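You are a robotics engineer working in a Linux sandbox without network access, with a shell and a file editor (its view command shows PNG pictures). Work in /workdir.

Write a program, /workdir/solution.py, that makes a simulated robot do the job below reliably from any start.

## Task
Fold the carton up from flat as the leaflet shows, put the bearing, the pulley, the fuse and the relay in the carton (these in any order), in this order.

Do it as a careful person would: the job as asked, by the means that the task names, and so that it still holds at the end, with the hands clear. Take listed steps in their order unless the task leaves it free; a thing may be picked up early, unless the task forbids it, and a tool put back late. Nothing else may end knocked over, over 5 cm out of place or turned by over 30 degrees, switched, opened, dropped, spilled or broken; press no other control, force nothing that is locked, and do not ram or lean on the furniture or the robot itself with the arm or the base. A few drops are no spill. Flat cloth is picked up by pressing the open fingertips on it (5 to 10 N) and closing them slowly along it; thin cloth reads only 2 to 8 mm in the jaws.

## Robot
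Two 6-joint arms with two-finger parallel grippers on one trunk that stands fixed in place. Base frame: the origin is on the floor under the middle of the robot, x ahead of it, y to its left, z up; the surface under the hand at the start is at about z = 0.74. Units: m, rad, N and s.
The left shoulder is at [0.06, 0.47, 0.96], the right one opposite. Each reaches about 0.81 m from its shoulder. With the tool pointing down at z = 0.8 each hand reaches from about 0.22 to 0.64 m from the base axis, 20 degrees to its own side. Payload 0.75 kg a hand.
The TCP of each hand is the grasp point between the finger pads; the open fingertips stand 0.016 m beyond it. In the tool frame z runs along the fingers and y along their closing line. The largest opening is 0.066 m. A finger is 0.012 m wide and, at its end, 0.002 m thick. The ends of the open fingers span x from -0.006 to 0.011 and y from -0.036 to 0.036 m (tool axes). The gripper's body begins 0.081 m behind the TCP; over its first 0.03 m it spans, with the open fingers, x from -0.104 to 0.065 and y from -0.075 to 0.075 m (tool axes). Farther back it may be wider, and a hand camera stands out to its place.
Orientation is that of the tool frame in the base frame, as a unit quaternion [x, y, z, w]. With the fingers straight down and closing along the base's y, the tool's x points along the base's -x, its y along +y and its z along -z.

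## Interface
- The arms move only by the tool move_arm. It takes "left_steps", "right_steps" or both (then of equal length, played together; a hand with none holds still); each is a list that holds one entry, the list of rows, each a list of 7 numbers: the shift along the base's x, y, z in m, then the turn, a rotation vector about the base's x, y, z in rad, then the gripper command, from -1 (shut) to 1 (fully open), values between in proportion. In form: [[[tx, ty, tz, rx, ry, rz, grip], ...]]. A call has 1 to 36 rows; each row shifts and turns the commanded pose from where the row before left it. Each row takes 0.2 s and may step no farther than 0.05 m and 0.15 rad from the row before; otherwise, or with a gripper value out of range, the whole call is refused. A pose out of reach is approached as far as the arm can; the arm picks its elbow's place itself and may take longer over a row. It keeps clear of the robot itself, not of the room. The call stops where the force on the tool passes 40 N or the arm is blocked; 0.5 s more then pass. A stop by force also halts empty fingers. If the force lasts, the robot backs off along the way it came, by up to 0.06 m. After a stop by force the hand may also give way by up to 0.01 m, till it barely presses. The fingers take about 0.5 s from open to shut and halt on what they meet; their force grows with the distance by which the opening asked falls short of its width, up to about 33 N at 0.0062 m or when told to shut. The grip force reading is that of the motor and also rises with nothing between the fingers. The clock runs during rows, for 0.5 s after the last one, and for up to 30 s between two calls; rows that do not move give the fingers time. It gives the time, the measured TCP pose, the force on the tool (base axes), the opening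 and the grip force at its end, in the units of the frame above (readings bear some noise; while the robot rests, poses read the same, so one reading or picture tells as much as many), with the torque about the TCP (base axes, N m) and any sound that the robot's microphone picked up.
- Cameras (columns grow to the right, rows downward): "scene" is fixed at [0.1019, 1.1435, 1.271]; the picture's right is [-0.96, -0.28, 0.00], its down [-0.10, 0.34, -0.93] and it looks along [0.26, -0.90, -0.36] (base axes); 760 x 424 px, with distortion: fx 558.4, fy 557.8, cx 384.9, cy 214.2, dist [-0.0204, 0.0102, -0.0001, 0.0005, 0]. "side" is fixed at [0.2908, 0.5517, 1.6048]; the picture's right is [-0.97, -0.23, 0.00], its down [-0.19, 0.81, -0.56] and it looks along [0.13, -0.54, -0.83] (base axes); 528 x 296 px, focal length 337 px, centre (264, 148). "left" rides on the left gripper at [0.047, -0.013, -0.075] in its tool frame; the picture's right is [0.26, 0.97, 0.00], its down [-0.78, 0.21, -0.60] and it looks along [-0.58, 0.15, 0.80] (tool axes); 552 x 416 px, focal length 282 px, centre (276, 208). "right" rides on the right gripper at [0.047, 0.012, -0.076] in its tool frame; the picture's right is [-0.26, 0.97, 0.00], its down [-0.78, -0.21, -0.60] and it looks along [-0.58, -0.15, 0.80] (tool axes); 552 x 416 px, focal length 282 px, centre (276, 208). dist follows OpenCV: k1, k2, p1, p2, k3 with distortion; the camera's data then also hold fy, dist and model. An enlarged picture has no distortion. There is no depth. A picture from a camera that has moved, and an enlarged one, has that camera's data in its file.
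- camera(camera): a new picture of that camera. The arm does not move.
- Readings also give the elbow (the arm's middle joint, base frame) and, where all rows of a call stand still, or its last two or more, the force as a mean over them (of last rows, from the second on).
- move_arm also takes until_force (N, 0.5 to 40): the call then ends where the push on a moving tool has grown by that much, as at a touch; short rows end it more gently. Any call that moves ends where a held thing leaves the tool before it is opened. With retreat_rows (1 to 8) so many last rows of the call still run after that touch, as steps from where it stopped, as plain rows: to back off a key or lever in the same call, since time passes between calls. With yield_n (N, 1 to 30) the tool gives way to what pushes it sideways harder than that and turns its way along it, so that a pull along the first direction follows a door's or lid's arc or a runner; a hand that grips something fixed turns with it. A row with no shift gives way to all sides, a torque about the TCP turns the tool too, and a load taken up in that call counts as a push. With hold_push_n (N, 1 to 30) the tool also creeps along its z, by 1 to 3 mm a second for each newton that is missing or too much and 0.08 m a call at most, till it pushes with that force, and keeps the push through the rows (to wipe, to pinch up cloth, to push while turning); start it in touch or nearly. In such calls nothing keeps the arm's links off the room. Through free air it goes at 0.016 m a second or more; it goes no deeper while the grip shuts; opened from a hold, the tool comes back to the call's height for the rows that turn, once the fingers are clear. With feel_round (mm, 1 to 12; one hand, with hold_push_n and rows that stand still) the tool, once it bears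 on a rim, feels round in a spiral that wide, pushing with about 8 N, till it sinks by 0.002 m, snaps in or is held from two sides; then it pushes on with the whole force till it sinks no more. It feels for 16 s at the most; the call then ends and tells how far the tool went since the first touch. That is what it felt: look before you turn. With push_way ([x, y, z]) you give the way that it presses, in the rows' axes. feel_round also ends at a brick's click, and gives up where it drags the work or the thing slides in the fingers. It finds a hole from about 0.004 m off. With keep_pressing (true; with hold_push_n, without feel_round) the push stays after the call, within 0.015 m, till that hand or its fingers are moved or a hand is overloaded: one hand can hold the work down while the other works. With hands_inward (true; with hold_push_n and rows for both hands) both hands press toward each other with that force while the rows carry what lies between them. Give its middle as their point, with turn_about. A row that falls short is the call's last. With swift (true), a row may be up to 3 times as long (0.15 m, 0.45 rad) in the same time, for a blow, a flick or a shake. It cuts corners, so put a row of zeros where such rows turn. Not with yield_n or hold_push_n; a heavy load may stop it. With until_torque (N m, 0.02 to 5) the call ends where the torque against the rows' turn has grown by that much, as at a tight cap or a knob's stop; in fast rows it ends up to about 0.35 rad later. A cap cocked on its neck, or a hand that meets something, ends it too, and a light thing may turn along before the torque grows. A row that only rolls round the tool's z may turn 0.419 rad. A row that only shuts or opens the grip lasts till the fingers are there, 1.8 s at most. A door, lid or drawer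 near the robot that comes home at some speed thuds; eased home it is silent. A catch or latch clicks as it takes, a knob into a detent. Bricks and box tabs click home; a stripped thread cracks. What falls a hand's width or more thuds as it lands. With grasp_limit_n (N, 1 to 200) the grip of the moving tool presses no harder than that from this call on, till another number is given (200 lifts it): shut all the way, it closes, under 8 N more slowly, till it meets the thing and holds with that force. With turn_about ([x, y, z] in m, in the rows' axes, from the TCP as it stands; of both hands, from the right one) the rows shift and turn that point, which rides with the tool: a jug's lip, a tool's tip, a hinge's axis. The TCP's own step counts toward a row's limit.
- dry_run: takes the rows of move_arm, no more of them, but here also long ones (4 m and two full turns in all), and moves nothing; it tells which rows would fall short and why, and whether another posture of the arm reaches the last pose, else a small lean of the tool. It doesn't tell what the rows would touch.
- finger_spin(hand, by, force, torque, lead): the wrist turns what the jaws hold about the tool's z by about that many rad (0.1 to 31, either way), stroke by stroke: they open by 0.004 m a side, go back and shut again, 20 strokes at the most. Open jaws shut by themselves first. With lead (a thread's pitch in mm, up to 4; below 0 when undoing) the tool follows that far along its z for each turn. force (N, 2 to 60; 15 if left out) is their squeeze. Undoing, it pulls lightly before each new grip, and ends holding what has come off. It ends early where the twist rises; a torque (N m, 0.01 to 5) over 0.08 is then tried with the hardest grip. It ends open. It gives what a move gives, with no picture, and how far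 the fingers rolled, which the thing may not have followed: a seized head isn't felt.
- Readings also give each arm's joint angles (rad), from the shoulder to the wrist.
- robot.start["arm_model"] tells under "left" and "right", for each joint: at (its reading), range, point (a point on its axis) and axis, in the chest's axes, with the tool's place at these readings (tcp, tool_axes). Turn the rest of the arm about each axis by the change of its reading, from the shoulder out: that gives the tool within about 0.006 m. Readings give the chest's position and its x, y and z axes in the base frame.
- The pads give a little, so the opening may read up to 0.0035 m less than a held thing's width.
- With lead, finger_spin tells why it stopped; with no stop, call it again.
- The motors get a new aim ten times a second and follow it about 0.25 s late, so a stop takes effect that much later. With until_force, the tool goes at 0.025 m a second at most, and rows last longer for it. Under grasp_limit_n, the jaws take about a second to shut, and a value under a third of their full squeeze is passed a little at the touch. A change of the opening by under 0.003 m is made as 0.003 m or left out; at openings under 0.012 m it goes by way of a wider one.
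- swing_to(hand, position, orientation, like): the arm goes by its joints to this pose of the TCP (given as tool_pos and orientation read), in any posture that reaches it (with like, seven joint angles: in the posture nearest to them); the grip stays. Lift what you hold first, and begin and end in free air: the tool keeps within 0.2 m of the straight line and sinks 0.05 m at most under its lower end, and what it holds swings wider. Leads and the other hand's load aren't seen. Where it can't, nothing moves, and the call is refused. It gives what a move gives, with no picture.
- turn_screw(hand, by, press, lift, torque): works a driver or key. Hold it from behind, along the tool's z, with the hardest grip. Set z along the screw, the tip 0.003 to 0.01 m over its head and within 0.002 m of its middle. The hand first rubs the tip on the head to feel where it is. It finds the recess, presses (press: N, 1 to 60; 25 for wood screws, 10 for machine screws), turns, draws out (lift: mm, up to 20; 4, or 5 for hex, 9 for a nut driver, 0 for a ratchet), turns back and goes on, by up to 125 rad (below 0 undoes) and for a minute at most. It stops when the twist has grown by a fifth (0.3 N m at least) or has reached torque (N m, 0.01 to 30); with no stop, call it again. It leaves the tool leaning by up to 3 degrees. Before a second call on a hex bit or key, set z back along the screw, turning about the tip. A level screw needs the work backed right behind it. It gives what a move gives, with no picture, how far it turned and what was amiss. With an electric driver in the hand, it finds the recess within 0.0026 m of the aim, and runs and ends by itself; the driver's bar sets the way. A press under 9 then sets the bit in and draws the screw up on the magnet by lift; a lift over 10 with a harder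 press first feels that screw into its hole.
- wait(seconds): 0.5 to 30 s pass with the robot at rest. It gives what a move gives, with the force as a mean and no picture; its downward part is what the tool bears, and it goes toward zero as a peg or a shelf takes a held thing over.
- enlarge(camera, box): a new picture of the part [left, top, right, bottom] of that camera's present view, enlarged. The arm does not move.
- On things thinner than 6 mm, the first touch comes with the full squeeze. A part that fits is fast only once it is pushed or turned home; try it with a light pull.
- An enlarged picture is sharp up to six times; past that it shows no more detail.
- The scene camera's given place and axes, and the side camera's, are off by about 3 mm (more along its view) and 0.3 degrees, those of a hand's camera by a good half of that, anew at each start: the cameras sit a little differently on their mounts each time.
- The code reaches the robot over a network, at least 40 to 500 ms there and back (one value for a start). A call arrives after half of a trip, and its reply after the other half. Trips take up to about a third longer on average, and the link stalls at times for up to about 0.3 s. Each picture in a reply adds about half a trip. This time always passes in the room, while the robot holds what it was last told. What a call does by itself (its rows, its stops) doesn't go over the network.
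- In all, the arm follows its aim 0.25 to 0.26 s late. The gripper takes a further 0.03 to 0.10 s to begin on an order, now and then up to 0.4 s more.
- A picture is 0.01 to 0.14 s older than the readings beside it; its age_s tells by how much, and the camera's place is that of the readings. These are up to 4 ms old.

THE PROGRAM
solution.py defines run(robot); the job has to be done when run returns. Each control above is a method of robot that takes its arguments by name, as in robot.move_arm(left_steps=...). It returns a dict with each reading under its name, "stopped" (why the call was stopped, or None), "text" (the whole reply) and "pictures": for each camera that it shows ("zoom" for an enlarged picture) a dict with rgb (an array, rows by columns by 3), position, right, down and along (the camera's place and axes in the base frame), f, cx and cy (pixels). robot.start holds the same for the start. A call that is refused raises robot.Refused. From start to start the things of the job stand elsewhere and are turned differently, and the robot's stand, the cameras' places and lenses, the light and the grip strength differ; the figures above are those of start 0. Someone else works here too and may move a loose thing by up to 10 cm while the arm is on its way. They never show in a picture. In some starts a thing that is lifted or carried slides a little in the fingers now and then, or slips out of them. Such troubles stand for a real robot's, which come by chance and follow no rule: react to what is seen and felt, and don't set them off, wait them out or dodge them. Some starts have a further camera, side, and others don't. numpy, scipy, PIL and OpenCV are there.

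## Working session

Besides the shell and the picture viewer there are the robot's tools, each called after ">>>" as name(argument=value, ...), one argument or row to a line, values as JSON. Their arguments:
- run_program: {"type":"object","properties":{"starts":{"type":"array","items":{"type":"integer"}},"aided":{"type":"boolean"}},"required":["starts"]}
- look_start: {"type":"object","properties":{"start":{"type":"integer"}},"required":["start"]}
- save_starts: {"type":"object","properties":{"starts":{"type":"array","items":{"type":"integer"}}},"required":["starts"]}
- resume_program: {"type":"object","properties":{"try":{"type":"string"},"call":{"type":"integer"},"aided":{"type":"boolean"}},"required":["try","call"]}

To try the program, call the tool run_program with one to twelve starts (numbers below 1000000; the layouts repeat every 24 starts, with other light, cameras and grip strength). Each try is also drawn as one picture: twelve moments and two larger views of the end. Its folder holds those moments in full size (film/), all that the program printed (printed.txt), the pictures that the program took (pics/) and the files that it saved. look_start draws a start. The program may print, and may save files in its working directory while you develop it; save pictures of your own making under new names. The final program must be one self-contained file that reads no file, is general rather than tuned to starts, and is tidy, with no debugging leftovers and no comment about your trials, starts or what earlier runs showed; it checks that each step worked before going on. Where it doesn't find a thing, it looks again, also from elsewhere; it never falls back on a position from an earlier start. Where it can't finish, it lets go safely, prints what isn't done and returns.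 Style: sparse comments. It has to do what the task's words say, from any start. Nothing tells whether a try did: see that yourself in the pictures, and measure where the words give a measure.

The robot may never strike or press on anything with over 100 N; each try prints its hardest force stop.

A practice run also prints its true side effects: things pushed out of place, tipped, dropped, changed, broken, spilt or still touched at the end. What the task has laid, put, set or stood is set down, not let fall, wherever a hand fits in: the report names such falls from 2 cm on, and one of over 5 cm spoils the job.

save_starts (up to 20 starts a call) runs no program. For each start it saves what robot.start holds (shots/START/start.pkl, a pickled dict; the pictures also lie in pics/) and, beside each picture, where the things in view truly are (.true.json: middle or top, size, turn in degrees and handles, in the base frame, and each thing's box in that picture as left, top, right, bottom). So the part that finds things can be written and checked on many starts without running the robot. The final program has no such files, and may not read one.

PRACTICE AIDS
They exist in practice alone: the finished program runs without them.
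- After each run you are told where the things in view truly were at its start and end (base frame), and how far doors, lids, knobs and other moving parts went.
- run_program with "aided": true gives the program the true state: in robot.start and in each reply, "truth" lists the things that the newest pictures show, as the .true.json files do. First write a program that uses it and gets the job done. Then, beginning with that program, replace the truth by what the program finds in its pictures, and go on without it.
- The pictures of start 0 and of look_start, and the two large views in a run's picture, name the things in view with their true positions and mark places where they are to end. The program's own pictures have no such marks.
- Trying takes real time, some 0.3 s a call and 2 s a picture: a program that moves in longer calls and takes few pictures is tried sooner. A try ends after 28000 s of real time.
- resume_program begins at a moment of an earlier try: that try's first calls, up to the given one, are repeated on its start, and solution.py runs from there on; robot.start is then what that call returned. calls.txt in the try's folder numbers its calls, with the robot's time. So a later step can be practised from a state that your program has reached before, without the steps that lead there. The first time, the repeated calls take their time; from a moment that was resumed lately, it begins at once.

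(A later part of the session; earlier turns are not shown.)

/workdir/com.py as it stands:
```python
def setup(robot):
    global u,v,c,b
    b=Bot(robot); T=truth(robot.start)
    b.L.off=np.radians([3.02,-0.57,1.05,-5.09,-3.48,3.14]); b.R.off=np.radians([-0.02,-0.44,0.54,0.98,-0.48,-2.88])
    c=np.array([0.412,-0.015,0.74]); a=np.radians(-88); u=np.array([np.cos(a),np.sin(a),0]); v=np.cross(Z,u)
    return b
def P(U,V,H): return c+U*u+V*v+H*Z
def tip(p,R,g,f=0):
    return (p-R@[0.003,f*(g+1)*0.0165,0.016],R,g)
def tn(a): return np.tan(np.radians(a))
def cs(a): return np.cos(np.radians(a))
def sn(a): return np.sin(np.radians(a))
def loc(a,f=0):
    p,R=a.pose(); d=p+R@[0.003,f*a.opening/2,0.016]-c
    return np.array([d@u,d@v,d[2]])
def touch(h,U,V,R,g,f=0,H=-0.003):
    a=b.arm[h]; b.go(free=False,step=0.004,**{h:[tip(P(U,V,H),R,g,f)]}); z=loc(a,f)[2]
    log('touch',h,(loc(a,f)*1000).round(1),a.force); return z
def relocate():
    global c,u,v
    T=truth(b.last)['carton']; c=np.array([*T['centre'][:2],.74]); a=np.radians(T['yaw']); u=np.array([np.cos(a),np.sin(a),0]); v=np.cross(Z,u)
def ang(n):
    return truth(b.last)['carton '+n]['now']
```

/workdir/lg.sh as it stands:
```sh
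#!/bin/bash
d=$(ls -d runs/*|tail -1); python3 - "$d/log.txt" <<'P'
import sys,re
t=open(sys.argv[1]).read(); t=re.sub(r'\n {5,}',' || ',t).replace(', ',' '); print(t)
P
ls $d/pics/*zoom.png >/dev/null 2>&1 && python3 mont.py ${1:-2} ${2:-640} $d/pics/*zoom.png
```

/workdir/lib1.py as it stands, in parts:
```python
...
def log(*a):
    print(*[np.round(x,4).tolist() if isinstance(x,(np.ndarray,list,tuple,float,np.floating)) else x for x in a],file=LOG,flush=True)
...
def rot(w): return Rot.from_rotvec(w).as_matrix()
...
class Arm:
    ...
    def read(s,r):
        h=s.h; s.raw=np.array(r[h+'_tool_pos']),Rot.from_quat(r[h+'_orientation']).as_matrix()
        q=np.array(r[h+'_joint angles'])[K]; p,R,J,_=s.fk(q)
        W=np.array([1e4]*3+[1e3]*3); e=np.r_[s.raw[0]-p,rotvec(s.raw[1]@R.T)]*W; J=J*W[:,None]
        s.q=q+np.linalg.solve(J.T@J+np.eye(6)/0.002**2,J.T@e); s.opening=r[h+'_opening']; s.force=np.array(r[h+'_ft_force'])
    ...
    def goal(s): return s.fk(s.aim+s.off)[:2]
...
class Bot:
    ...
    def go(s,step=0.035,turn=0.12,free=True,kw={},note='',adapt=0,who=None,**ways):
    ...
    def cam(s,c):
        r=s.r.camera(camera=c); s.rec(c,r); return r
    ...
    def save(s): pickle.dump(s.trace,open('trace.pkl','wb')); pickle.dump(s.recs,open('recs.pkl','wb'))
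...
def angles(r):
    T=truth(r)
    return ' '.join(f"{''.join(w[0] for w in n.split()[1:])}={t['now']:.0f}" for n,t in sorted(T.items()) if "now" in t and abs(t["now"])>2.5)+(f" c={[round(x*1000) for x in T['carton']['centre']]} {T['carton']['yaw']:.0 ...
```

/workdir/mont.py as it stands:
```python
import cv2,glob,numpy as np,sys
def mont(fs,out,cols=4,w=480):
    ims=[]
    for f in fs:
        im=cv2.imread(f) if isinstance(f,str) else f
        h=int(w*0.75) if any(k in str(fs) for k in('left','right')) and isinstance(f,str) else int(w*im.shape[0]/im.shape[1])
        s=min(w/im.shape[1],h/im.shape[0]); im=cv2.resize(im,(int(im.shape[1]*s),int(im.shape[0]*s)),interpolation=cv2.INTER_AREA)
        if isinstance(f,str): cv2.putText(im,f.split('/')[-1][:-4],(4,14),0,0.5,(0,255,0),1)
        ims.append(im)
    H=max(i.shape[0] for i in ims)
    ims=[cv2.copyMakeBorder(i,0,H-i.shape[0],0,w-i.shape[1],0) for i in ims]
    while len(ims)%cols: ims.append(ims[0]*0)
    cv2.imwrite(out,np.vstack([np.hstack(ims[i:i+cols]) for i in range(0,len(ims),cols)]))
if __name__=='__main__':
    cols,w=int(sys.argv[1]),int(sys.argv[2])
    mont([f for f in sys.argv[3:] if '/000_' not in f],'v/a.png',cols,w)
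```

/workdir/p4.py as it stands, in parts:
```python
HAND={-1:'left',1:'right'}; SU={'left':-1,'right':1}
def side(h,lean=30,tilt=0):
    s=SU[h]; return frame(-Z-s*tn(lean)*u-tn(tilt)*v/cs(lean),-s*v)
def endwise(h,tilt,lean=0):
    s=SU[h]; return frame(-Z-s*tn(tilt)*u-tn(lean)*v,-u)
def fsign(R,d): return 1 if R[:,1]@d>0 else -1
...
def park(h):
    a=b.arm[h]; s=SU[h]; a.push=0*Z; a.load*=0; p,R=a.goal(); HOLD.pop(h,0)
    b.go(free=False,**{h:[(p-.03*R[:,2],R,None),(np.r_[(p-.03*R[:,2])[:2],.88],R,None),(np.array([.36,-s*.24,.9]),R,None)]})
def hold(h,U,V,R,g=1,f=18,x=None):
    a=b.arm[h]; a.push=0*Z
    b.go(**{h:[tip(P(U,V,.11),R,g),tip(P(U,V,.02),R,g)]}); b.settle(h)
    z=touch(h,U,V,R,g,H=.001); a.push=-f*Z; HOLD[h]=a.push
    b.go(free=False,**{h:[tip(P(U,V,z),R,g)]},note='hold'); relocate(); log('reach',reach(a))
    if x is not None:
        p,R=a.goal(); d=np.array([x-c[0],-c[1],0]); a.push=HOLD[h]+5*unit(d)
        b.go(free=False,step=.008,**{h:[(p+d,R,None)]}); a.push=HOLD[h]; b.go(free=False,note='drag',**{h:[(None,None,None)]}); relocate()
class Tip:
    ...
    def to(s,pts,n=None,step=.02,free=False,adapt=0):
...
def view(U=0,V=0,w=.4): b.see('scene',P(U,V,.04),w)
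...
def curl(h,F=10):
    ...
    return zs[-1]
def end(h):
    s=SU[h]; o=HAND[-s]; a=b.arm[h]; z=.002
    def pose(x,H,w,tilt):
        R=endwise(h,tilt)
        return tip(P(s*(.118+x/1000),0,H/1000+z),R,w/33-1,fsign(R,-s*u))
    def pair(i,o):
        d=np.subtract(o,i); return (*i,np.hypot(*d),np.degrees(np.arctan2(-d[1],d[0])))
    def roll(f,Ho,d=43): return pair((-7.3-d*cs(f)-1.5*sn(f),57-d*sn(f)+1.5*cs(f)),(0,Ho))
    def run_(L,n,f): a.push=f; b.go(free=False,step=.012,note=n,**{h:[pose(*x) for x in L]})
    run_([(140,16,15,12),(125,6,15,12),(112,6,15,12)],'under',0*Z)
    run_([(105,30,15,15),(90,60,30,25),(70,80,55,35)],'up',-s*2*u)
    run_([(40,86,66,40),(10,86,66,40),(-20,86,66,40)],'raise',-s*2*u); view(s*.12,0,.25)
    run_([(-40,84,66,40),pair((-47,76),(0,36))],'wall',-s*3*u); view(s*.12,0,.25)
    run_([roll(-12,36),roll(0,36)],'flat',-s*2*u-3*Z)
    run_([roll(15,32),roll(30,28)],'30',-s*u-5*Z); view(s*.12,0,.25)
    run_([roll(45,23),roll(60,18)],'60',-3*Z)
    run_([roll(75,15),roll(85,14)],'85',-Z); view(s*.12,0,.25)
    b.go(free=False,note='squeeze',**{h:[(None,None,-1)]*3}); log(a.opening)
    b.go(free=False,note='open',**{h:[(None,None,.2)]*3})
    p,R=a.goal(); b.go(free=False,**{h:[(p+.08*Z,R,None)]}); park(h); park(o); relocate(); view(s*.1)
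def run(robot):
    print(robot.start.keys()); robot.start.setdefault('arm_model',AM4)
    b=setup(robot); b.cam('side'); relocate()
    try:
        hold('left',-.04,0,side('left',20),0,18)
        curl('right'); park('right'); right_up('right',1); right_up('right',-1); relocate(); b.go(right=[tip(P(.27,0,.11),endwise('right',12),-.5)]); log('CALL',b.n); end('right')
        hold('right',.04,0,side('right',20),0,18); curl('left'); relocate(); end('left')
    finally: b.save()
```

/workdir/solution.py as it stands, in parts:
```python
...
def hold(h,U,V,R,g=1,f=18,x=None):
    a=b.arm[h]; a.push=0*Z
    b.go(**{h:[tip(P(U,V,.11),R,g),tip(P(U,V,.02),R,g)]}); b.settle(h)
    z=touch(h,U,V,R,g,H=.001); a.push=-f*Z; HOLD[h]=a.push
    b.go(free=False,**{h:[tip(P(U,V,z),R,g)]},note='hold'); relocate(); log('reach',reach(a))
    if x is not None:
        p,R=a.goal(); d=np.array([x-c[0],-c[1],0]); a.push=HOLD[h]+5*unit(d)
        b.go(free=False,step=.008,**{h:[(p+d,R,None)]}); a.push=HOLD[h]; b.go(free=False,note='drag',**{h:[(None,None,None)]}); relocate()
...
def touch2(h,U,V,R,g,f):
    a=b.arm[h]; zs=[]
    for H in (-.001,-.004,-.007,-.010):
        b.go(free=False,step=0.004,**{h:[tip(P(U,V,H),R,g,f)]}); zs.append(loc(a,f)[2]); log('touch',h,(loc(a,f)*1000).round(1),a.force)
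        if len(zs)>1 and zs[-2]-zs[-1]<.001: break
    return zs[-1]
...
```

```bash
cd /workdir; ./lg.sh 5 300 | cut -c1-200 | sed 's/lbe=8. lfe=8. //'
```

```text
touch left [-36.2 0.7 7.7] [-7.4 8.1 11.7]
hold l err [1.0 -2.7 0.0] F [9 -10 10] || bw=76 fw=81 rbe=83 rfe=82 c=[400 0 741] -84 0
reach 0.485
touch right [242.2 -0.9 1.1] [-2.2 -0.7 8.9]
touch right [242.1 -0.8 1.0] [-2.3 -1.5 14.3]
push aim [238 0 0] at [237 -1 0] [-10 -13 5] [12] bw=76 fw=81 rbe=83 rfe=82 c=[399 2 741] -84 0
flap aim [234 0 27] at [232 -1 27] [0 -7 -6] [13] bw=76 fw=81 rbe=83 rfe=82 riw=8 row=5 rwt=9 c=[399 2 741] -84 0
flap aim [228 0 39] at [229 -1 38] [2 -6 -5] [13] bw=76 fw=81 rbe=83 rfe=82 riw=11 row=8 rwt=12 c=[399 2 741] -84 0
flap aim [217 0 52] at [220 -1 49] [2 -6 -3] [14] bw=76 fw=81 rbe=83 rfe=82 riw=15 row=8 rwt=22 c=[399 2 741] -84 0
flap aim [206 0 58] at [209 -1 56] [-1 -6 -3] [13] bw=76 fw=81 rbe=83 rfe=82 riw=15 row=8 rwt=34 c=[399 2 741] -84 0
off aim [258 0 38] at [257 0 39] [1 1 4] [12] bw=76 fw=81 rbe=83 rfe=82 rwt=11 c=[399 2 741] -84 0
re aim [85 76 42] at [86 79 43] [17 10 -3] [12] bw=92 fw=81 rbe=83 rfe=82 rwt=11 c=[397 2 741] -85 0
re off aim [85 100 110] at [86 99 106] [2 1 -6] [14] bw=84 fw=81 rbe=83 rfe=82 rwt=11 c=[397 2 741] -85 0
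re aim [85 -76 42] at [84 -81 44] [-14 -12 11] [15] bw=84 fw=92 rbe=83 rfe=82 rwt=11 c=[402 5 741] -83 0
re off aim [85 -100 110] at [84 -101 110] [0 0 -6] [14] bw=84 fw=86 rbe=83 rfe=82 rwt=11 c=[402 5 741] -83 0
CALL 25
under r err [0.6 -11.0 -2.3] F [-6 -8 3] || bw=84 fw=86 rbe=83 rfe=82 rwt=10 c=[402 5 741] -83 0
up r err [1.7 -1.0 1.0] F [2 -1 4] || bw=84 fw=86 rbe=83 rfe=82 riw=10 row=26 rwt=37 c=[403 7 741] -83 0
raise r err [0.3 1.1 1.2] F [-5 -5 4] || bw=83 fw=84 rbe=85 rfe=85 riw=10 row=63 rwt=71 c=[403 7 741] -83 0
wall r err [0.9 0.6 2.4] F [-8 -8 6] || bw=83 fw=84 rbe=93 rfe=94 riw=6 row=91 rwt=60 c=[403 7 741] -83 0
flat r err [1.3 -0.7 -0.8] F [-6 -6 4] || bw=84 fw=84 rbe=95 rfe=95 riw=12 row=91 rwt=78 c=[403 7 741] -83 0
30 r err [-0.3 0.1 -1.8] F [-5 -6 5] || bw=86 fw=86 rbe=93 rfe=93 riw=21 row=90 rwt=99 c=[403 7 741] -83 0
60 r err [1.2 -0.6 1.5] F [-2 -3 7] || bw=86 fw=86 rbe=92 rfe=92 riw=51 row=90 rwt=99 c=[403 7 741] -83 0
85 r err [0.8 5.0 6.3] F [-6 -6 8] || bw=86 fw=86 rbe=90 rfe=90 riw=60 row=90 rwt=99 c=[403 7 741] -83 0
squeeze r err [0.9 4.9 6.3] F [2 3 14] || bw=86 fw=86 rbe=90 rfe=90 riw=60 row=90 rwt=99 c=[403 7 741] -83 0
0.0218
open r err [-0.4 2.4 1.1] F [2 3 5] || bw=86 fw=86 rbe=90 rfe=90 riw=56 row=89 rwt=98 c=[403 7 741] -83 0
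touch right [37.3 1.4 4.0] [-3.2 -3.0 5.6]
hold r err [-0.4 0.9 -0.2] F [8 8 11] || bw=84 fw=86 rbe=83 rfe=84 riw=37 row=48 rwt=72 c=[400 8 741] -83 0
reach 0.513
touch left [-242.8 -0.5 2.4] [-4.8 3.3 16.3]
touch left [-242.7 -0.4 2.3] [-15.4 11.3 23.6]
push aim [-238 0 0] at [-237 0 0] [-9 13 5] [12] bw=84 fw=86 rbe=83 rfe=84 riw=37 row=48 rwt=72 c=[399 7 741] -83 0
flap aim [-234 0 27] at [-233 0 27] [-2 8 -6] [28] bw=84 fw=86 liw=8 low=5 lwt=9 rbe=83 rfe=84 riw=37 row=48 rwt=72 c=[399 7 741] -83 0
flap aim [-228 0 39] at [-229 0 38] [0 7 -5] [30] bw=84 fw=86 liw=12 low=7 lwt=13 rbe=83 rfe=84 riw=37 row=48 rwt=72 c=[399 7 741] -83 0
flap aim [-217 0 52] at [-219 0 49] [0 6 -4] [29] bw=84 fw=86 liw=15 low=5 lwt=26 rbe=83 rfe=84 riw=37 row=48 rwt=72 c=[399 7 741] -83 0
flap aim [-206 0 58] at [-212 0 53] [-6 10 4] [14] bw=84 fw=86 liw=15 lwt=39 rbe=83 rfe=84 riw=37 row=48 rwt=72 c=[399 7 741] -83 0
off aim [-258 0 38] at [-258 1 38] [2 0 3] [14] bw=84 fw=86 lwt=14 rbe=83 rfe=84 riw=37 row=49 rwt=72 c=[399 7 741] -83 0
under l err [-0.7 9.0 -2.1] F [-9 10 4] || bw=84 fw=86 lwt=12 rbe=83 rfe=84 riw=37 row=49 rwt=72 c=[400 6 741] -83 0
up l err [1.0 0.5 -0.3] F [1 0 2] || bw=84 fw=86 liw=10 low=26 lwt=36 rbe=83 rfe=84 riw=38 row=49 rwt=72 c=[402 2 741] -83 0
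raise l err [0.1 0.2 0.5] F [-5 5 3] || bw=84 fw=84 liw=10 low=60 lwt=73 rbe=83 rfe=83 riw=38 row=49 rwt=72 c=[402 2 741] -83 0
wall l err [-0.1 -2.2 3.3] F [-5 6 5] || bw=83 fw=84 lbe=91 lfe=90 liw=6 low=89 lwt=62 rbe=83 rfe=83 riw=38 row=49 rwt=72 c=[402 2 741] -83 0
flat l err [0.0 -0.7 -0.5] F [-7 5 5] || bw=84 fw=84 lbe=94 lfe=92 liw=12 low=91 lwt=82 rbe=83 rfe=83 riw=38 row=49 rwt=72 c=[402 2 741] -83 0
30 l err [-0.5 -1.0 -0.9] F [-5 6 6] || bw=86 fw=86 lbe=93 lfe=90 liw=27 low=90 lwt=99 rbe=84 rfe=84 riw=38 row=49 rwt=72 c=[402 2 741] -83 0
60 l err [-0.8 -2.4 0.3] F [-7 5 4] || bw=86 fw=86 lbe=92 lfe=90 liw=56 low=90 lwt=99 rbe=84 rfe=84 riw=38 row=49 rwt=72 c=[402 2 741] -83 0
85 l err [-0.3 -9.2 5.6] F [-4 1 4] || bw=86 fw=86 lbe=90 lfe=90 liw=65 low=89 lwt=96 rbe=84 rfe=84 riw=37 row=49 rwt=72 c=[402 2 741] -83 0
squeeze l err [-0.2 -9.0 5.6] F [7 -10 9] || bw=86 fw=86 lbe=90 lfe=90 liw=66 low=89 lwt=95 rbe=84 rfe=84 riw=37 row=49 rwt=72 c=[402 2 741] -83 0
0.0216
open l err [-1.5 -3.2 1.1] F [2 -4 5] || bw=86 fw=86 lbe=90 lfe=90 liw=63 low=89 lwt=98 rbe=84 rfe=84 riw=37 row=49 rwt=72 c=[402 2 741] -83 0
```

View /workdir/v/a.png

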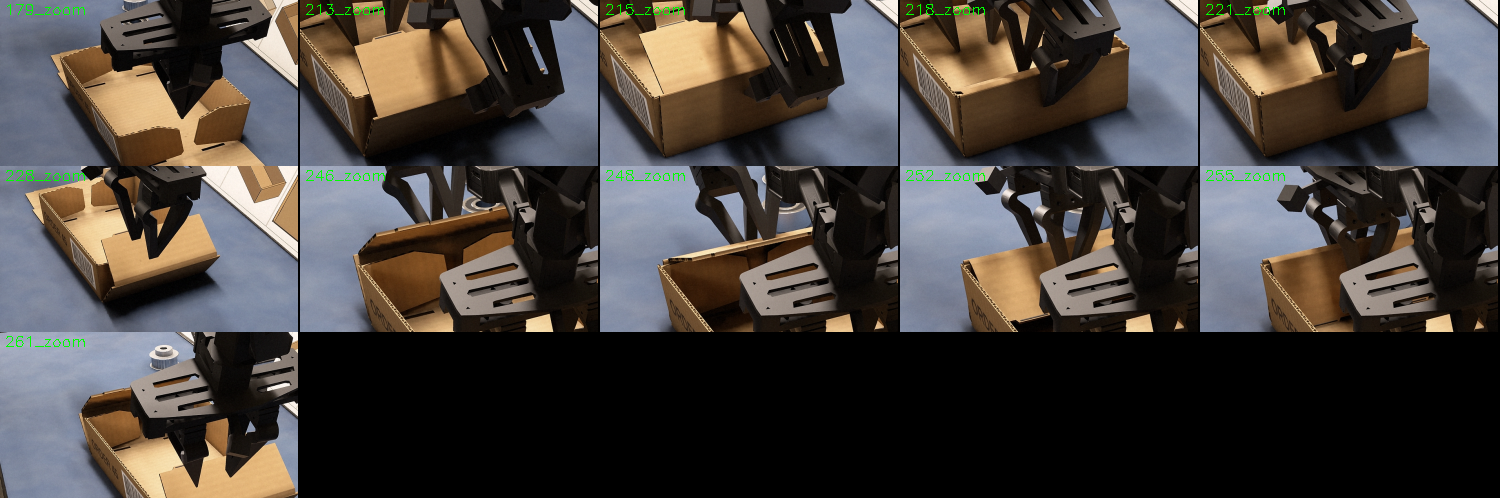

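View /workdir/runs/036_start4/pics/255_zoom.png

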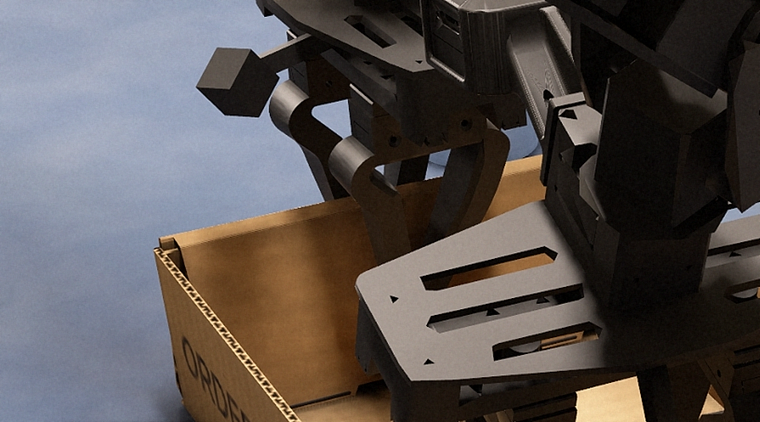

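```bash
cd /workdir
sed -n '168,190p' runs/036_start4/calls.txt | tr '\n' ';'
```

```text
168 302.1 s move_arm;169 303.7 s move_arm;170 306.4 s move_arm;171 309.7 s move_arm;172 312.8 s move_arm;173 315.1 s move_arm;174 317.6 s move_arm;175 317.8 s camera;176 318.1 s enlarge;177 320.1 s move_arm;178 320.2 s enlarge;179 321.9 s move_arm;180 323.1 s move_arm;181 323.2 s enlarge;182 324.4 s move_arm;183 325.5 s move_arm;184 325.7 s enlarge;185 327.2 s move_arm;186 328.5 s move_arm;187 329.8 s move_arm;188 331.9 s move_arm;189 334.8 s move_arm;190 335.0 s enlarge;
```

```bash
cd /workdir && python3 - <<'P'
t=open('p4.py').read()
t=t[:t.index('def end(h):')]
t+='''
def run(robot):
    b=setup(robot); b.cam('side'); relocate(); h='right'
    s=SU[h]; o=HAND[-s]; a=b.arm[h]; z=.002
    def pose(x,H,w,tilt):
        R=endwise(h,tilt)
        return tip(P(s*(.118+x/1000),0,H/1000+z),R,w/33-1,fsign(R,-s*u))
    def pair(i,o):
        d=np.subtract(o,i); return (*i,np.hypot(*d),np.degrees(np.arctan2(-d[1],d[0])))
    def roll(f,Ho,d=49): return pair((-7.3-d*cs(f)-1.5*sn(f),57-d*sn(f)+1.5*cs(f)),(0,Ho))
    def st(n): log(n,'in',(loc(a,fsign(a.pose()[1],-s*u))*1000).round(1),'out',(loc(a,fsign(a.pose()[1],s*u))*1000).round(1),round(a.opening*1000,1),b.last[h+'_gripper_force'],a.force,angles(b.last))
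    def run_(L,n,f): a.push=f; b.go(free=False,step=.012,**{h:[pose(*x) for x in L]}); st(n)
    def mv(n,d=0*Z,w=0,g=None,f=0*Z):
        p,R=a.goal(); a.push=f; b.go(free=False,**{h:[(p+d,rot(np.radians(w)*v)@R,g)]*3}); st(n)
    try:
        run_([roll(30,28,46),roll(45,20),roll(60,14)],'60',-3*Z)
        run_([roll(68,12)],'68',0*Z)
        mv('squeeze',g=-1)
        b.cam('left')
        mv('up',f=8*Z)
        mv('up2',d=.004*Z,f=8*Z)
        mv('turn+',w=6)
        mv('turn-',w=-12)
        mv('turn0',w=6,d=-.004*Z)
        mv('out',f=10*u)
        mv('in',f=-10*u)
        mv('open',g=0.); mv('squeeze',g=-1)
        b.cam('left')
        mv('open',g=0.2)
    finally: b.save()
'''
open('e10.py','w').write(t)
P
cat lib1.py com.py e10.py > solution.py
```

```text
(no output)
```

>>> resume_program(
  try="036_start4",
  call=181,
  aided=true,
)

```text
start 4: the program ran to its end; ended at 343 s after 16 calls; force stops 0; side effects: none; picture: runs/037_start4/film.png
truly, at the start (base frame, m): carton middle [0.412, -0.015, 0.741], turned -88.0 degrees; bearing middle [0.458, 0.274, 0.75], turned 107.0 degrees; carton inside top [0.416, -0.014, 0.743], turned -88.0 degrees; pulley middle [0.488, 0.381, 0.755], turned 166.0 degrees; fuse middle [0.283, -0.354, 0.754], turned 149.0 degrees; relay middle [0.627, -0.362, 0.756], turned 27.0 degrees; carton left front ear middle [0.302, 0.131, 0.741], turned to 0.0 degrees (shut 90.0, open 0.0); carton left outer wall middle [0.407, 0.133, 0.741], turned to 0.0 degrees (shut 90.0, open 0.0); carton left wall top middle [0.405, 0.165, 0.741], turned to 0.0 degrees (shut 90.0, open 0.0); carton left inner wall middle [0.404, 0.197, 0.741], turned to 0.0 degrees (shut 90.0, open 0.0); carton right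 front ear middle [0.314, -0.168, 0.741], turned to 0.0 degrees (shut 90.0, open 0.0); carton front wall middle [0.307, -0.019, 0.741], turned to 0.0 degrees (shut 90.0, open 0.0); carton right outer wall middle [0.418, -0.162, 0.741], turned to 0.0 degrees (shut 90.0, open 0.0); carton right wall top middle [0.42, -0.194, 0.741], turned to 0.0 degrees (shut 90.0, open 0.0); carton right inner wall middle [0.421, -0.226, 0.741], turned to 0.0 degrees (shut 90.0, open 0.0); carton left back ear middle [0.511, 0.139, 0.741], turned to 0.0 degrees (shut 90.0, open 0.0)
truly, at the end (base frame, m): carton middle [0.399, 0.016, 0.742], turned -82.0 degrees; bearing middle [0.46, 0.284, 0.75], turned 96.0 degrees; carton inside top [0.402, 0.016, 0.743], turned -82.0 degrees; pulley middle [0.488, 0.381, 0.755], turned 166.0 degrees; fuse middle [0.283, -0.354, 0.754], turned 149.0 degrees; relay middle [0.627, -0.362, 0.756], turned 27.0 degrees; carton right inner wall middle [0.414, -0.095, 0.772], turned to 99.6 degrees (shut 90.0, open 0.0); carton right outer wall middle [0.415, -0.102, 0.771], turned to 89.6 degrees (shut 90.0, open 0.0); carton right wall top middle [0.415, -0.098, 0.8], turned to 79.6 degrees (shut 90.0, open 0.0); carton right back ear middle [0.458, -0.092, 0.771], turned to 89.6 degrees (shut 90.0, open 0.0); carton right front ear middle [0.372, -0.104, 0.771], turned to 89.6 degrees (shut 90.0, open 0.0); carton back wall middle [0.476, 0.027, 0.771], turned to 87.3 degrees (shut 90.0, open 0.0); carton front wall middle [0.322, 0.005, 0.771], turned to 87.4 degrees (shut 90.0, open 0.0); carton left back ear middle [0.425, 0.14, 0.771], turned to 82.9 degrees (shut 90.0, open 0.0); carton left front ear middle [0.338, 0.128, 0.771], turned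 to 81.9 degrees (shut 90.0, open 0.0); carton left outer wall middle [0.377, 0.162, 0.741], turned to -0.0 degrees (shut 90.0, open 0.0)
truly, parts that move: carton left front ear turns from 90 (shut) to 0 (open) degrees: 0 at the start, 0 to 82.8 on the way, 81.9 at the end; carton left outer wall turns from 90 (shut) to 0 (open) degrees: 0 at the start, 0 to 2.5 on the way, -0 at the end; carton left wall top turns from 90 (shut) to 0 (open) degrees: 0 at the start, 0 to 0 on the way, 0 at the end; carton left inner wall turns from 90 (shut) to 0 (open) degrees: 0 at the start, 0 to 0 on the way, 0 at the end; carton right front ear turns from 90 (shut) to 0 (open) degrees: 0 at the start, 0 to 94.7 on the way, 89.6 at the end; carton front wall turns from 90 (shut) to 0 (open) degrees: 0 at the start, 0 to 91.8 on the way, 87.4 at the end; carton right outer wall turns from 90 (shut) to 0 (open) degrees: 0 at the start, 0 to 90.8 on the way, 89.6 at the end; carton right wall top turns from 90 (shut) to 0 (open) degrees: 0 at the start, 0 to 98.8 on the way, 79.6 at the end
```

```bash
cd /workdir && ./lg.sh 5 300 | cut -c1-200 | sed 's/lbe=8. lfe=8. //'; ls runs/037*/pics | tail -8
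```

```text
60 in [87.1 -3.7 7.5] out [120.3 -3.6 6.7] 33.2 1.1 [-5.6 -7.0 5.8] bw=86 fw=87 rbe=92 rfe=92 riw=56 row=90 rwt=99 c=[403 7 741] -83 0
STOP stopped in row 1 (right hand): the held thing left the tool; the commanded pose is now the
68 in [94.4 -3.1 10.3] out [120.0 -3.1 10.6] 25.6 2.1 [-2.1 -2.7 0.2] bw=86 fw=86 rbe=90 rfe=90 riw=71 row=89 rwt=91 c=[403 8 741] -83 0
squeeze in [108.4 3.5 15.0] out [116.8 3.5 15.2] 8.4 25.6 [2.3 -0.9 -6.5] bw=85 fw=86 rbe=90 rfe=90 riw=109 row=90 rwt=71 c=[407 10 743] -82 1
up in [100.6 -0.4 14.9] out [109.0 -0.5 14.9] 8.4 25.5 [2.4 2.7 -4.7] bw=85 fw=86 rbe=90 rfe=90 riw=110 row=90 rwt=70 c=[403 18 743] -82 0
up2 in [101.4 -2.6 15.1] out [109.8 -2.6 15.2] 8.4 25.6 [1.6 0.9 -7.5] bw=85 fw=86 rbe=90 rfe=90 riw=110 row=90 rwt=71 c=[402 17 743] -82 1
turn+ in [100.7 -1.9 15.6] out [109.7 -1.8 14.8] 9.0 27.7 [10.1 10.1 -7.9] bw=85 fw=86 rbe=90 rfe=90 riw=111 row=90 rwt=69 c=[402 17 743] -82 0
  TXT heard: click click
turn- in [102.1 -0.2 22.4] out [110.5 -0.1 23.2] 8.4 26.1 [-7.5 -10.4 0.7] bw=85 fw=86 rbe=90 rfe=90 riw=101 row=90 rwt=80 c=[403 16 747] -82 3
turn0 in [100.7 -0.8 16.0] out [109.1 -0.8 16.0] 8.4 25.9 [4.0 3.5 -5.7] bw=86 fw=86 rbe=90 rfe=90 riw=101 row=90 rwt=79 c=[403 18 745] -82 0
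out in [125.0 12.9 15.3] out [133.4 12.6 15.5] 8.4 25.9 [-7.3 -7.9 2.4] bw=87 fw=87 rbe=90 rfe=90 riw=101 row=90 rwt=79 c=[423 -5 743] -84 1
in in [80.3 -9.9 17.9] out [88.9 -9.8 17.7] 8.6 26.4 [-4.8 -6.5 -0.8] bw=87 fw=87 rbe=90 rfe=90 riw=101 row=90 rwt=79 c=[392 37 744] -82 1
open in [89.7 1.8 16.5] out [122.2 1.8 16.5] 32.5 0.5 [1.5 2.5 0.8] bw=87 fw=87 rbe=90 rfe=90 riw=100 row=90 rwt=79 c=[396 27 741] -81 0
squeeze in [102.3 1.6 16.2] out [110.7 1.6 16.3] 8.4 31.9 [3.0 2.4 1.1] bw=87 fw=87 rbe=90 rfe=90 riw=100 row=90 rwt=80 c=[399 16 742] -82 0
open in [85.7 0.6 16.1] out [125.0 0.6 16.3] 39.3 0.0 [2.4 1.4 0.8] bw=87 fw=87 rbe=90 rfe=90 riw=100 row=90 rwt=80 c=[399 16 742] -82 0

219_zoom.json
219_zoom.png
220_side.json
220_side.png
224_left.json
224_left.png
235_left.json
235_left.png
```

```bash
cd /workdir
python3 - <<'P'
t=open('p4.py').read()
i=t.index("    run_([roll(15,32)")
t=t[:i]+'''    def st(n): log(n,'in',(loc(a,fsign(a.pose()[1],-s*u))*1000).round(1),'out',(loc(a,fsign(a.pose()[1],s*u))*1000).round(1),round(a.opening*1000,1),b.last[h+'_gripper_force'],a.force,angles(b.last))
    def mv(n,d=0*Z,w=0,g=None,f=0*Z,**kw):
        p,R=a.goal(); a.push=f; b.go(free=False,kw=kw,**{h:[(p+d,rot(np.radians(w*s)*v)@R,g)]*3}); st(n)
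    d=49 if s>0 else 45
    run_([roll(15,32),roll(30,27,45)],'30',-s*u-5*Z)
    run_([roll(45,20,d-2),roll(60,57-d*.87,d)],'60',-2*Z); st('60')
    mv('squeeze',g=-1,f=3*Z)
    if a.opening>.012: mv('up',d=.003*Z,f=6*Z)
    mv('lim15',grasp_limit_n=15); mv('lim15')
    mv('lim8',grasp_limit_n=8); mv('lim8')
    mv('lim200',grasp_limit_n=200)
    mv('turn',w=-8); mv('turn',w=8)
    mv('open',g=0)
    p,R=a.goal(); b.go(free=False,**{h:[(p+.08*Z,R,None)]}); relocate()
    t=Tip(h,side(h,10),0,None)
    t.to([(s*.111,0,.08)],None,.035,True); a.push=-12*Z; t.to([(s*.111,0,.054)]*2,'press',.006); a.push=-20*Z; t.to([(s*.111,0,.054)]*2,'press',.006); a.push=0*Z; t.to([(s*.111,0,.09)],'rel')
    park(h); park(o); relocate(); view(s*.1)
def run(robot):
    b=setup(robot); b.cam('side'); relocate()
    try:
        end('right')
        hold('right',.04,0,side('right',20),0,14); curl('left'); relocate(); end('left')
    finally: b.save()
'''
t=t.replace("; view(s*.12,0,.25)","")
open('p5.py','w').write(t)
P
cat lib1.py com.py p5.py > solution.py
```

```text
(no output)
```

>>> resume_program(
  try="036_start4",
  call=171,
  aided=true,
)

```text
start 4: the program ran to its end; ended at 422 s after 69 calls; force stops 1, the hardest at 46 N; side effects: none; picture: runs/038_start4/film.png
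truly, at the start (base frame, m): carton middle [0.412, -0.015, 0.741], turned -88.0 degrees; bearing middle [0.458, 0.274, 0.75], turned 107.0 degrees; carton inside top [0.416, -0.014, 0.743], turned -88.0 degrees; pulley middle [0.488, 0.381, 0.755], turned 166.0 degrees; fuse middle [0.283, -0.354, 0.754], turned 149.0 degrees; relay middle [0.627, -0.362, 0.756], turned 27.0 degrees; carton left front ear middle [0.302, 0.131, 0.741], turned to 0.0 degrees (shut 90.0, open 0.0); carton left outer wall middle [0.407, 0.133, 0.741], turned to 0.0 degrees (shut 90.0, open 0.0); carton left wall top middle [0.405, 0.165, 0.741], turned to 0.0 degrees (shut 90.0, open 0.0); carton left inner wall middle [0.404, 0.197, 0.741], turned to 0.0 degrees (shut 90.0, open 0.0); carton right front ear middle [0.314, -0.168, 0.741], turned to 0.0 degrees (shut 90.0, open 0.0); carton front wall middle [0.307, -0.019, 0.741], turned to 0.0 degrees (shut 90.0, open 0.0); carton right outer wall middle [0.418, -0.162, 0.741], turned to 0.0 degrees (shut 90.0, open 0.0); carton right wall top middle [0.42, -0.194, 0.741], turned to 0.0 degrees (shut 90.0, open 0.0); carton right inner wall middle [0.421, -0.226, 0.741], turned to 0.0 degrees (shut 90.0, open 0.0); carton left back ear middle [0.511, 0.139, 0.741], turned to 0.0 degrees (shut 90.0, open 0.0)
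truly, at the end (base frame, m): carton middle [0.406, 0.0, 0.741], turned -83.0 degrees; bearing middle [0.458, 0.274, 0.75], turned 107.0 degrees; carton inside top [0.41, 0.001, 0.743], turned -83.0 degrees; pulley middle [0.488, 0.381, 0.755], turned 166.0 degrees; fuse middle [0.283, -0.354, 0.754], turned 149.0 degrees; relay middle [0.627, -0.362, 0.756], turned 27.0 degrees; carton left wall top middle [0.389, 0.153, 0.79], turned to 53.5 degrees (shut 90.0, open 0.0); carton left inner wall middle [0.392, 0.125, 0.8], turned to 62.7 degrees (shut 90.0, open 0.0); carton right wall top middle [0.425, -0.154, 0.789], turned to 53.9 degrees (shut 90.0, open 0.0); carton right inner wall middle [0.421, -0.126, 0.8], turned to 60.2 degrees (shut 90.0, open 0.0); carton left outer wall middle [0.391, 0.136, 0.764], turned to 51.0 degrees (shut 90.0, open 0.0); carton left front ear middle [0.349, 0.113, 0.772], turned to 84.5 degrees (shut 90.0, open 0.0); carton right front ear middle [0.377, -0.122, 0.772], turned to 84.1 degrees (shut 90.0, open 0.0); carton left back ear middle [0.437, 0.123, 0.773], turned to 84.0 degrees (shut 90.0, open 0.0); carton right outer wall middle [0.422, -0.136, 0.763], turned to 48.7 degrees (shut 90.0, open 0.0); carton right back ear middle [0.465, -0.112, 0.772], turned to 83.5 degrees (shut 90.0, open 0.0)
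truly, parts that move: carton left front ear turns from 90 (shut) to 0 (open) degrees: 0 at the start, 0 to 95.5 on the way, 84.5 at the end; carton left outer wall turns from 90 (shut) to 0 (open) degrees: 0 at the start, 0 to 90.9 on the way, 51 at the end; carton left wall top turns from 90 (shut) to 0 (open) degrees: 0 at the start, -0.1 to 98.7 on the way, 53.5 at the end; carton left inner wall turns from 90 (shut) to 0 (open) degrees: 0 at the start, -0.1 to 114.5 on the way, 62.7 at the end; carton right front ear turns from 90 (shut) to 0 (open) degrees: 0 at the start, 0 to 93.3 on the way, 84.1 at the end; carton front wall turns from 90 (shut) to 0 (open) degrees: 0 at the start, 0 to 91.8 on the way, 86.1 at the end; carton right outer wall turns from 90 (shut) to 0 (open) degrees: 0 at the start, 0 to 90.7 on the way, 48.7 at the end; carton right wall top turns from 90 (shut) to 0 (open) degrees: 0 at the start, 0 to 99.2 on the way, 53.9 at the end
```

```bash
cd /workdir && ./lg.sh 2 500 | cut -c1-200 | sed 's/[lr]be=[89]. [lr]fe=[89]. //g' | grep -v '^flap\|^touch'
```

```text
under r err [1.5 -11.4 -3.6] F [-12 -11 9] || bw=84 fw=86 rwt=11 c=[402 5 741] -83 0
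up r err [1.6 -1.4 -3.4] F [1 -2 3] || bw=84 fw=86 riw=12 row=24 rwt=38 c=[403 7 741] -83 0
raise r err [0.7 -0.2 -3.2] F [-7 -6 4] || bw=83 fw=84 riw=11 row=61 rwt=75 c=[402 7 741] -83 0
wall r err [1.2 0.4 0.1] F [-6 -8 6] || bw=83 fw=84 riw=7 row=90 rwt=62 c=[402 7 741] -83 0
flat r err [1.7 -1.4 -3.8] F [-6 -7 4] || bw=84 fw=84 riw=13 row=91 rwt=82 c=[402 7 741] -83 0
30 r err [0.2 -0.8 -5.0] F [-6 -7 5] || bw=86 fw=86 riw=25 row=90 rwt=99 c=[402 7 741] -83 0
60 r err [2.3 -0.1 -1.6] F [-5 -7 5] || bw=86 fw=86 riw=52 row=90 rwt=99 c=[402 7 741] -83 0
60 in [85.2 2.2 15.7] out [118.6 2.1 14.8] 33.4 1.2 [-5.2 -6.7 5.3] bw=86 fw=86 riw=52 row=90 rwt=99 c=[402 7 741] -83 0
squeeze in [93.8 3.0 14.2] out [117.5 2.9 13.8] 23.7 29.8 [2.8 2.2 -6.8] bw=86 fw=86 riw=64 row=89 rwt=97 c=[403 7 742] -83 0
up in [95.1 2.8 14.9] out [117.7 2.8 14.5] 22.7 25.0 [8.7 6.5 -8.5] bw=86 fw=86 riw=70 row=89 rwt=93 c=[403 7 742] -83 0
lim15 in [97.4 3.1 15.7] out [117.8 2.9 15.3] 20.4 15.8 [-0.4 -2.3 -7.4] bw=86 fw=86 riw=80 row=89 rwt=86 c=[403 7 742] -83 0
lim15 in [97.6 3.0 15.8] out [117.8 2.8 15.4] 20.2 15.4 [1.2 -0.8 -5.5] bw=86 fw=86 riw=80 row=89 rwt=85 c=[403 7 742] -83 0
lim8 in [97.6 3.0 15.9] out [118.0 2.9 15.5] 20.4 10.2 [0.0 -1.5 -5.8] bw=86 fw=86 riw=81 row=89 rwt=85 c=[403 7 742] -83 0
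lim8 in [97.6 2.9 15.6] out [118.0 2.7 15.2] 20.4 10.0 [7.9 5.6 -5.9] bw=86 fw=86 riw=81 row=89 rwt=85 c=[403 7 742] -83 0
lim200 in [102.1 3.7 15.4] out [116.8 3.6 15.1] 14.7 27.0 [4.3 1.1 -3.0] bw=86 fw=86 riw=99 row=90 rwt=72 c=[403 8 741] -83 0
turn in [108.8 4.2 15.1] out [117.8 4.1 16.2] 9.0 32.2 [-7.9 -14.0 2.2] bw=86 fw=86 riw=106 row=90 rwt=74 c=[403 8 741] -83 0
turn in [108.5 4.1 16.4] out [116.7 4.1 16.4] 8.2 32.0 [6.5 3.8 0.5] bw=86 fw=86 riw=114 row=90 rwt=66 c=[403 8 741] -83 0
open in [85.5 -0.6 16.7] out [118.9 -0.6 15.8] 33.4 0.5 [4.7 4.5 -4.3] bw=86 fw=86 riw=86 row=88 rwt=67 c=[403 8 741] -83 0
press aim [111 0 54] at [115 -3 56] [-9 -9 29] [] bw=87 fw=87 riw=64 row=51 rwt=56 c=[403 8 741] -83 0
STOP stopped in row 2 (right hand): the force on the tool passed its limit at 46 N (the reading
press aim [111 0 54] at [115 -4 57] [-1 0 1] [] bw=86 fw=87 riw=63 row=52 rwt=56 c=[403 8 741] -83 0
rel aim [111 0 90] at [108 4 98] [0 2 -6] [] bw=84 fw=86 riw=60 row=51 rwt=54 c=[403 8 741] -83 0
hold r err [-0.2 -0.1 -0.0] F [8 9 6] || bw=84 fw=86 riw=60 row=51 rwt=54 c=[403 8 742] -83 0
reach 0.513
push aim [-238 0 0] at [-237 0 0] [-8 11 4] [21] bw=84 fw=86 riw=60 row=50 rwt=54 c=[402 7 741] -83 0
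off aim [-258 0 38] at [-258 1 38] [1 -1 4] [18] bw=84 fw=86 lwt=14 riw=60 row=50 rwt=54 c=[402 7 741] -83 0
under l err [-1.4 9.8 -2.9] F [-12 12 8] || bw=84 fw=86 lwt=13 riw=60 row=50 rwt=54 c=[402 7 741] -83 0
up l err [1.3 0.6 -0.8] F [2 -2 2] || bw=84 fw=86 liw=12 low=26 lwt=36 riw=60 row=50 rwt=54 c=[405 5 741] -83 0
raise l err [0.3 0.5 0.0] F [-4 4 5] || bw=83 fw=84 liw=12 low=62 lwt=72 riw=60 row=50 rwt=54 c=[405 5 741] -83 0
wall l err [0.1 -0.5 2.7] F [-7 8 8] || bw=83 fw=84 liw=8 low=91 lwt=59 riw=60 row=50 rwt=54 c=[405 5 741] -83 0
flat l err [0.4 0.8 -0.1] F [-6 6 5] || bw=84 fw=84 liw=16 low=91 lwt=78 riw=60 row=50 rwt=54 c=[405 5 741] -83 0
30 l err [-0.9 0.0 -1.0] F [-5 5 4] || bw=86 fw=86 liw=26 low=90 lwt=98 riw=60 row=50 rwt=54 c=[405 5 741] -83 0
STOP stopped in row 3 (left hand): the held thing left the tool; the commanded pose is now the 
60 l err [0.0 0.0 0.0] F [1 -2 0] || bw=86 fw=86 liw=53 low=90 lwt=99 riw=60 row=50 rwt=54 c=[405 5 741] -83 0
60 in [-85.8 0.7 23.7] out [-115.6 0.7 22.5] 29.8 1.5 [1.0 -1.8 0.4] bw=86 fw=86 liw=53 low=90 lwt=99 riw=60 row=50 rwt=54 c=[405 5 741] -83 0
squeeze in [-91.4 3.0 24.1] out [-112.2 3.0 23.2] 20.8 30.6 [1.2 1.0 -4.3] bw=86 fw=86 liw=69 low=89 lwt=93 riw=60 row=50 rwt=54 c=[408 2 742] -83 0
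up in [-92.8 8.4 38.3] out [-108.1 8.4 37.5] 15.3 30.8 [-0.8 5.1 -8.0] bw=86 fw=86 liw=92 low=89 lwt=77 riw=60 row=50 rwt=54 c=[412 0 748] -84 3
lim15 in [-92.7 7.3 37.4] out [-108.0 7.2 36.5] 15.3 16.3 [0.9 2.7 3.8] bw=86 fw=86 liw=93 low=89 lwt=77 riw=60 row=50 rwt=54 c=[412 -1 748] -83 3
lim15 in [-92.4 5.8 37.1] out [-107.7 5.6 36.3] 15.3 16.1 [-1.2 5.1 2.9] bw=86 fw=86 liw=93 low=89 lwt=77 riw=60 row=50 rwt=54 c=[411 -1 748] -83 3
lim8 in [-91.0 5.0 36.2] out [-106.3 4.9 35.3] 15.3 10.2 [-6.8 8.1 1.1] bw=86 fw=86 liw=94 low=89 lwt=76 riw=60 row=50 rwt=54 c=[411 -3 747] -83 3
lim8 in [-90.9 4.9 36.2] out [-106.2 4.8 35.3] 15.3 9.8 [-3.2 5.0 1.0] bw=86 fw=86 liw=94 low=89 lwt=76 riw=60 row=50 rwt=54 c=[411 -3 747] -83 3
lim200 in [-90.6 1.4 34.7] out [-102.4 1.4 34.0] 11.8 32.1 [-2.0 2.7 1.1] bw=86 fw=86 liw=104 low=90 lwt=71 riw=60 row=50 rwt=54 c=[408 -7 746] -83 2
turn in [-93.3 1.5 35.3] out [-101.7 1.5 35.9] 8.4 23.8 [-8.0 9.6 -0.1] bw=86 fw=86 liw=109 low=90 lwt=72 riw=60 row=50 rwt=54 c=[408 -7 747] -83 3
turn in [-93.1 1.2 30.6] out [-101.5 1.2 30.2] 8.4 24.3 [8.6 -9.7 -8.4] bw=86 fw=86 liw=114 low=90 lwt=65 riw=61 row=50 rwt=54 c=[407 -8 745] -83 1
open in [-79.7 0.8 33.9] out [-112.1 0.7 31.9] 32.5 0.6 [4.9 -5.5 1.1] bw=86 fw=86 liw=85 low=87 lwt=63 riw=60 row=50 rwt=54 c=[407 -4 741] -83 0
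press aim [-111 0 54] at [-110 -4 60] [-4 3 21] [1] bw=86 fw=86 liw=64 low=54 lwt=55 riw=60 row=49 rwt=54 c=[406 1 741] -83 0
press aim [-111 0 54] at [-109 -3 60] [0 0 32] [3] bw=86 fw=86 liw=64 low=55 lwt=55 riw=60 row=49 rwt=54 c=[407 0 741] -83 0
rel aim [-111 0 90] at [-106 -1 96] [0 -2 -6] [10] bw=84 fw=86 liw=63 low=51 lwt=54 riw=60 row=49 rwt=54 c=[406 0 741] -83 0
```

```bash
cd /workdir
python3 - <<'P'
t=open('p5.py').read()
i=t.index("    d=49 if s>0"); j=t.index("    p,R=a.goal(); b.go(free=False,**{h:[(p+.08*Z,R,None)]}); relocate()")
t=t[:i]+'''    def tl(n,ws,g,f):
        p,R=a.goal(); q=p+.016*R[:,2]; a.push=f; way=[]
        for w in ws: S=endwise(h,w); way.append((q-.016*S[:,2],S,g))
        b.go(free=False,**{h:way}); st(n)
    run_([roll(15,32),roll(30,27,45)],'30',-s*u-5*Z)
    for k in range(2):
        run_([roll(45,22,46),roll(62,17,47)][k:],'60',-2*Z); st('60')
        if not b.last['stopped']: break
    for k in range(4):
        tl('squeeze',[-3,0,3,6,8,8],-1,0*Z)
        if a.opening<.0105: break
        tl('again',[3,-3],(a.opening+.004)/.033-1,0*Z)
    for w in (-4,-8,-12,-16):
        tl('in%d'%w,[w],-1,-4*Z)
        if 'click' in b.last['text']: break
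    tl('more',[w-4],-1,-4*Z)
    mv('open',g=0); tl('back',[0],0,0*Z)
'''+t[j:]
t=t.replace("z=touch(h,U,V,R,g,H=.001)","z=touch2(h,U,V,R,g,0)")
t=t.replace("a.push=-12*Z; t.to([(s*.111,0,.054)]*2,'press',.006); a.push=-20*Z; t.to([(s*.111,0,.054)]*2,'press',.006);","a.push=-8*Z; t.to([(s*.111,0,.055)]*2,'press',.006); a.push=-14*Z; t.to([(s*.111,0,.055)]*2,'press',.006);")
open('p5.py','w').write(t)
P
cat lib1.py com.py p5.py > solution.py
```

```text
(no output)
```

>>> resume_program(
  try="036_start4",
  call=171,
  aided=true,
)

```text
start 4: the program ran to its end; ended at 406 s after 59 calls; force stops 1, the hardest at 40 N; side effects: none; picture: runs/039_start4/film.png
truly, at the start (base frame, m): carton middle [0.412, -0.015, 0.741], turned -88.0 degrees; bearing middle [0.458, 0.274, 0.75], turned 107.0 degrees; carton inside top [0.416, -0.014, 0.743], turned -88.0 degrees; pulley middle [0.488, 0.381, 0.755], turned 166.0 degrees; fuse middle [0.283, -0.354, 0.754], turned 149.0 degrees; relay middle [0.627, -0.362, 0.756], turned 27.0 degrees; carton left front ear middle [0.302, 0.131, 0.741], turned to 0.0 degrees (shut 90.0, open 0.0); carton left outer wall middle [0.407, 0.133, 0.741], turned to 0.0 degrees (shut 90.0, open 0.0); carton left wall top middle [0.405, 0.165, 0.741], turned to 0.0 degrees (shut 90.0, open 0.0); carton left inner wall middle [0.404, 0.197, 0.741], turned to 0.0 degrees (shut 90.0, open 0.0); carton right front ear middle [0.314, -0.168, 0.741], turned to 0.0 degrees (shut 90.0, open 0.0); carton front wall middle [0.307, -0.019, 0.741], turned to 0.0 degrees (shut 90.0, open 0.0); carton right outer wall middle [0.418, -0.162, 0.741], turned to 0.0 degrees (shut 90.0, open 0.0); carton right wall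 top middle [0.42, -0.194, 0.741], turned to 0.0 degrees (shut 90.0, open 0.0); carton right inner wall middle [0.421, -0.226, 0.741], turned to 0.0 degrees (shut 90.0, open 0.0); carton left back ear middle [0.511, 0.139, 0.741], turned to 0.0 degrees (shut 90.0, open 0.0)
truly, at the end (base frame, m): carton middle [0.408, 0.0, 0.741], turned -84.0 degrees; bearing middle [0.458, 0.274, 0.75], turned 107.0 degrees; carton inside top [0.412, 0.0, 0.743], turned -84.0 degrees; pulley middle [0.488, 0.381, 0.755], turned 166.0 degrees; fuse middle [0.283, -0.354, 0.754], turned 149.0 degrees; relay middle [0.627, -0.362, 0.756], turned 27.0 degrees; carton left inner wall middle [0.385, 0.21, 0.742], turned to -0.0 degrees (shut 90.0, open 0.0); carton right wall top middle [0.42, -0.115, 0.8], turned to 82.5 degrees (shut 90.0, open 0.0); carton left wall top middle [0.388, 0.179, 0.742], turned to 0.0 degrees (shut 90.0, open 0.0); carton left front ear middle [0.349, 0.124, 0.769], turned to 64.5 degrees (shut 90.0, open 0.0); carton right front ear middle [0.379, -0.119, 0.769], turned to 89.6 degrees (shut 90.0, open 0.0); carton left outer wall middle [0.392, 0.147, 0.742], turned to 0.1 degrees (shut 90.0, open 0.0); carton right outer wall middle [0.42, -0.118, 0.771], turned to 89.6 degrees (shut 90.0, open 0.0); carton left back ear middle [0.436, 0.122, 0.769], turned to 84.0 degrees (shut 90.0, open 0.0); carton right inner wall middle [0.42, -0.111, 0.772], turned to 96.8 degrees (shut 90.0, open 0.0); carton right back ear middle [0.461, -0.11, 0.769], turned to 89.7 degrees (shut 90.0, open 0.0)
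truly, parts that move: carton left front ear turns from 90 (shut) to 0 (open) degrees: 0 at the start, 0 to 83.2 on the way, 64.5 at the end; carton left outer wall turns from 90 (shut) to 0 (open) degrees: 0 at the start, 0 to 0.6 on the way, 0.1 at the end; carton left wall top turns from 90 (shut) to 0 (open) degrees: 0 at the start, 0 to 0 on the way, 0 at the end; carton left inner wall turns from 90 (shut) to 0 (open) degrees: 0 at the start, 0 to 0 on the way, -0 at the end; carton right front ear turns from 90 (shut) to 0 (open) degrees: 0 at the start, 0 to 94.1 on the way, 89.6 at the end; carton front wall turns from 90 (shut) to 0 (open) degrees: 0 at the start, 0 to 90.2 on the way, 90.1 at the end; carton right outer wall turns from 90 (shut) to 0 (open) degrees: 0 at the start, 0 to 90.7 on the way, 89.6 at the end; carton right wall top turns from 90 (shut) to 0 (open) degrees: 0 at the start, 0 to 99.1 on the way, 82.5 at the end
```

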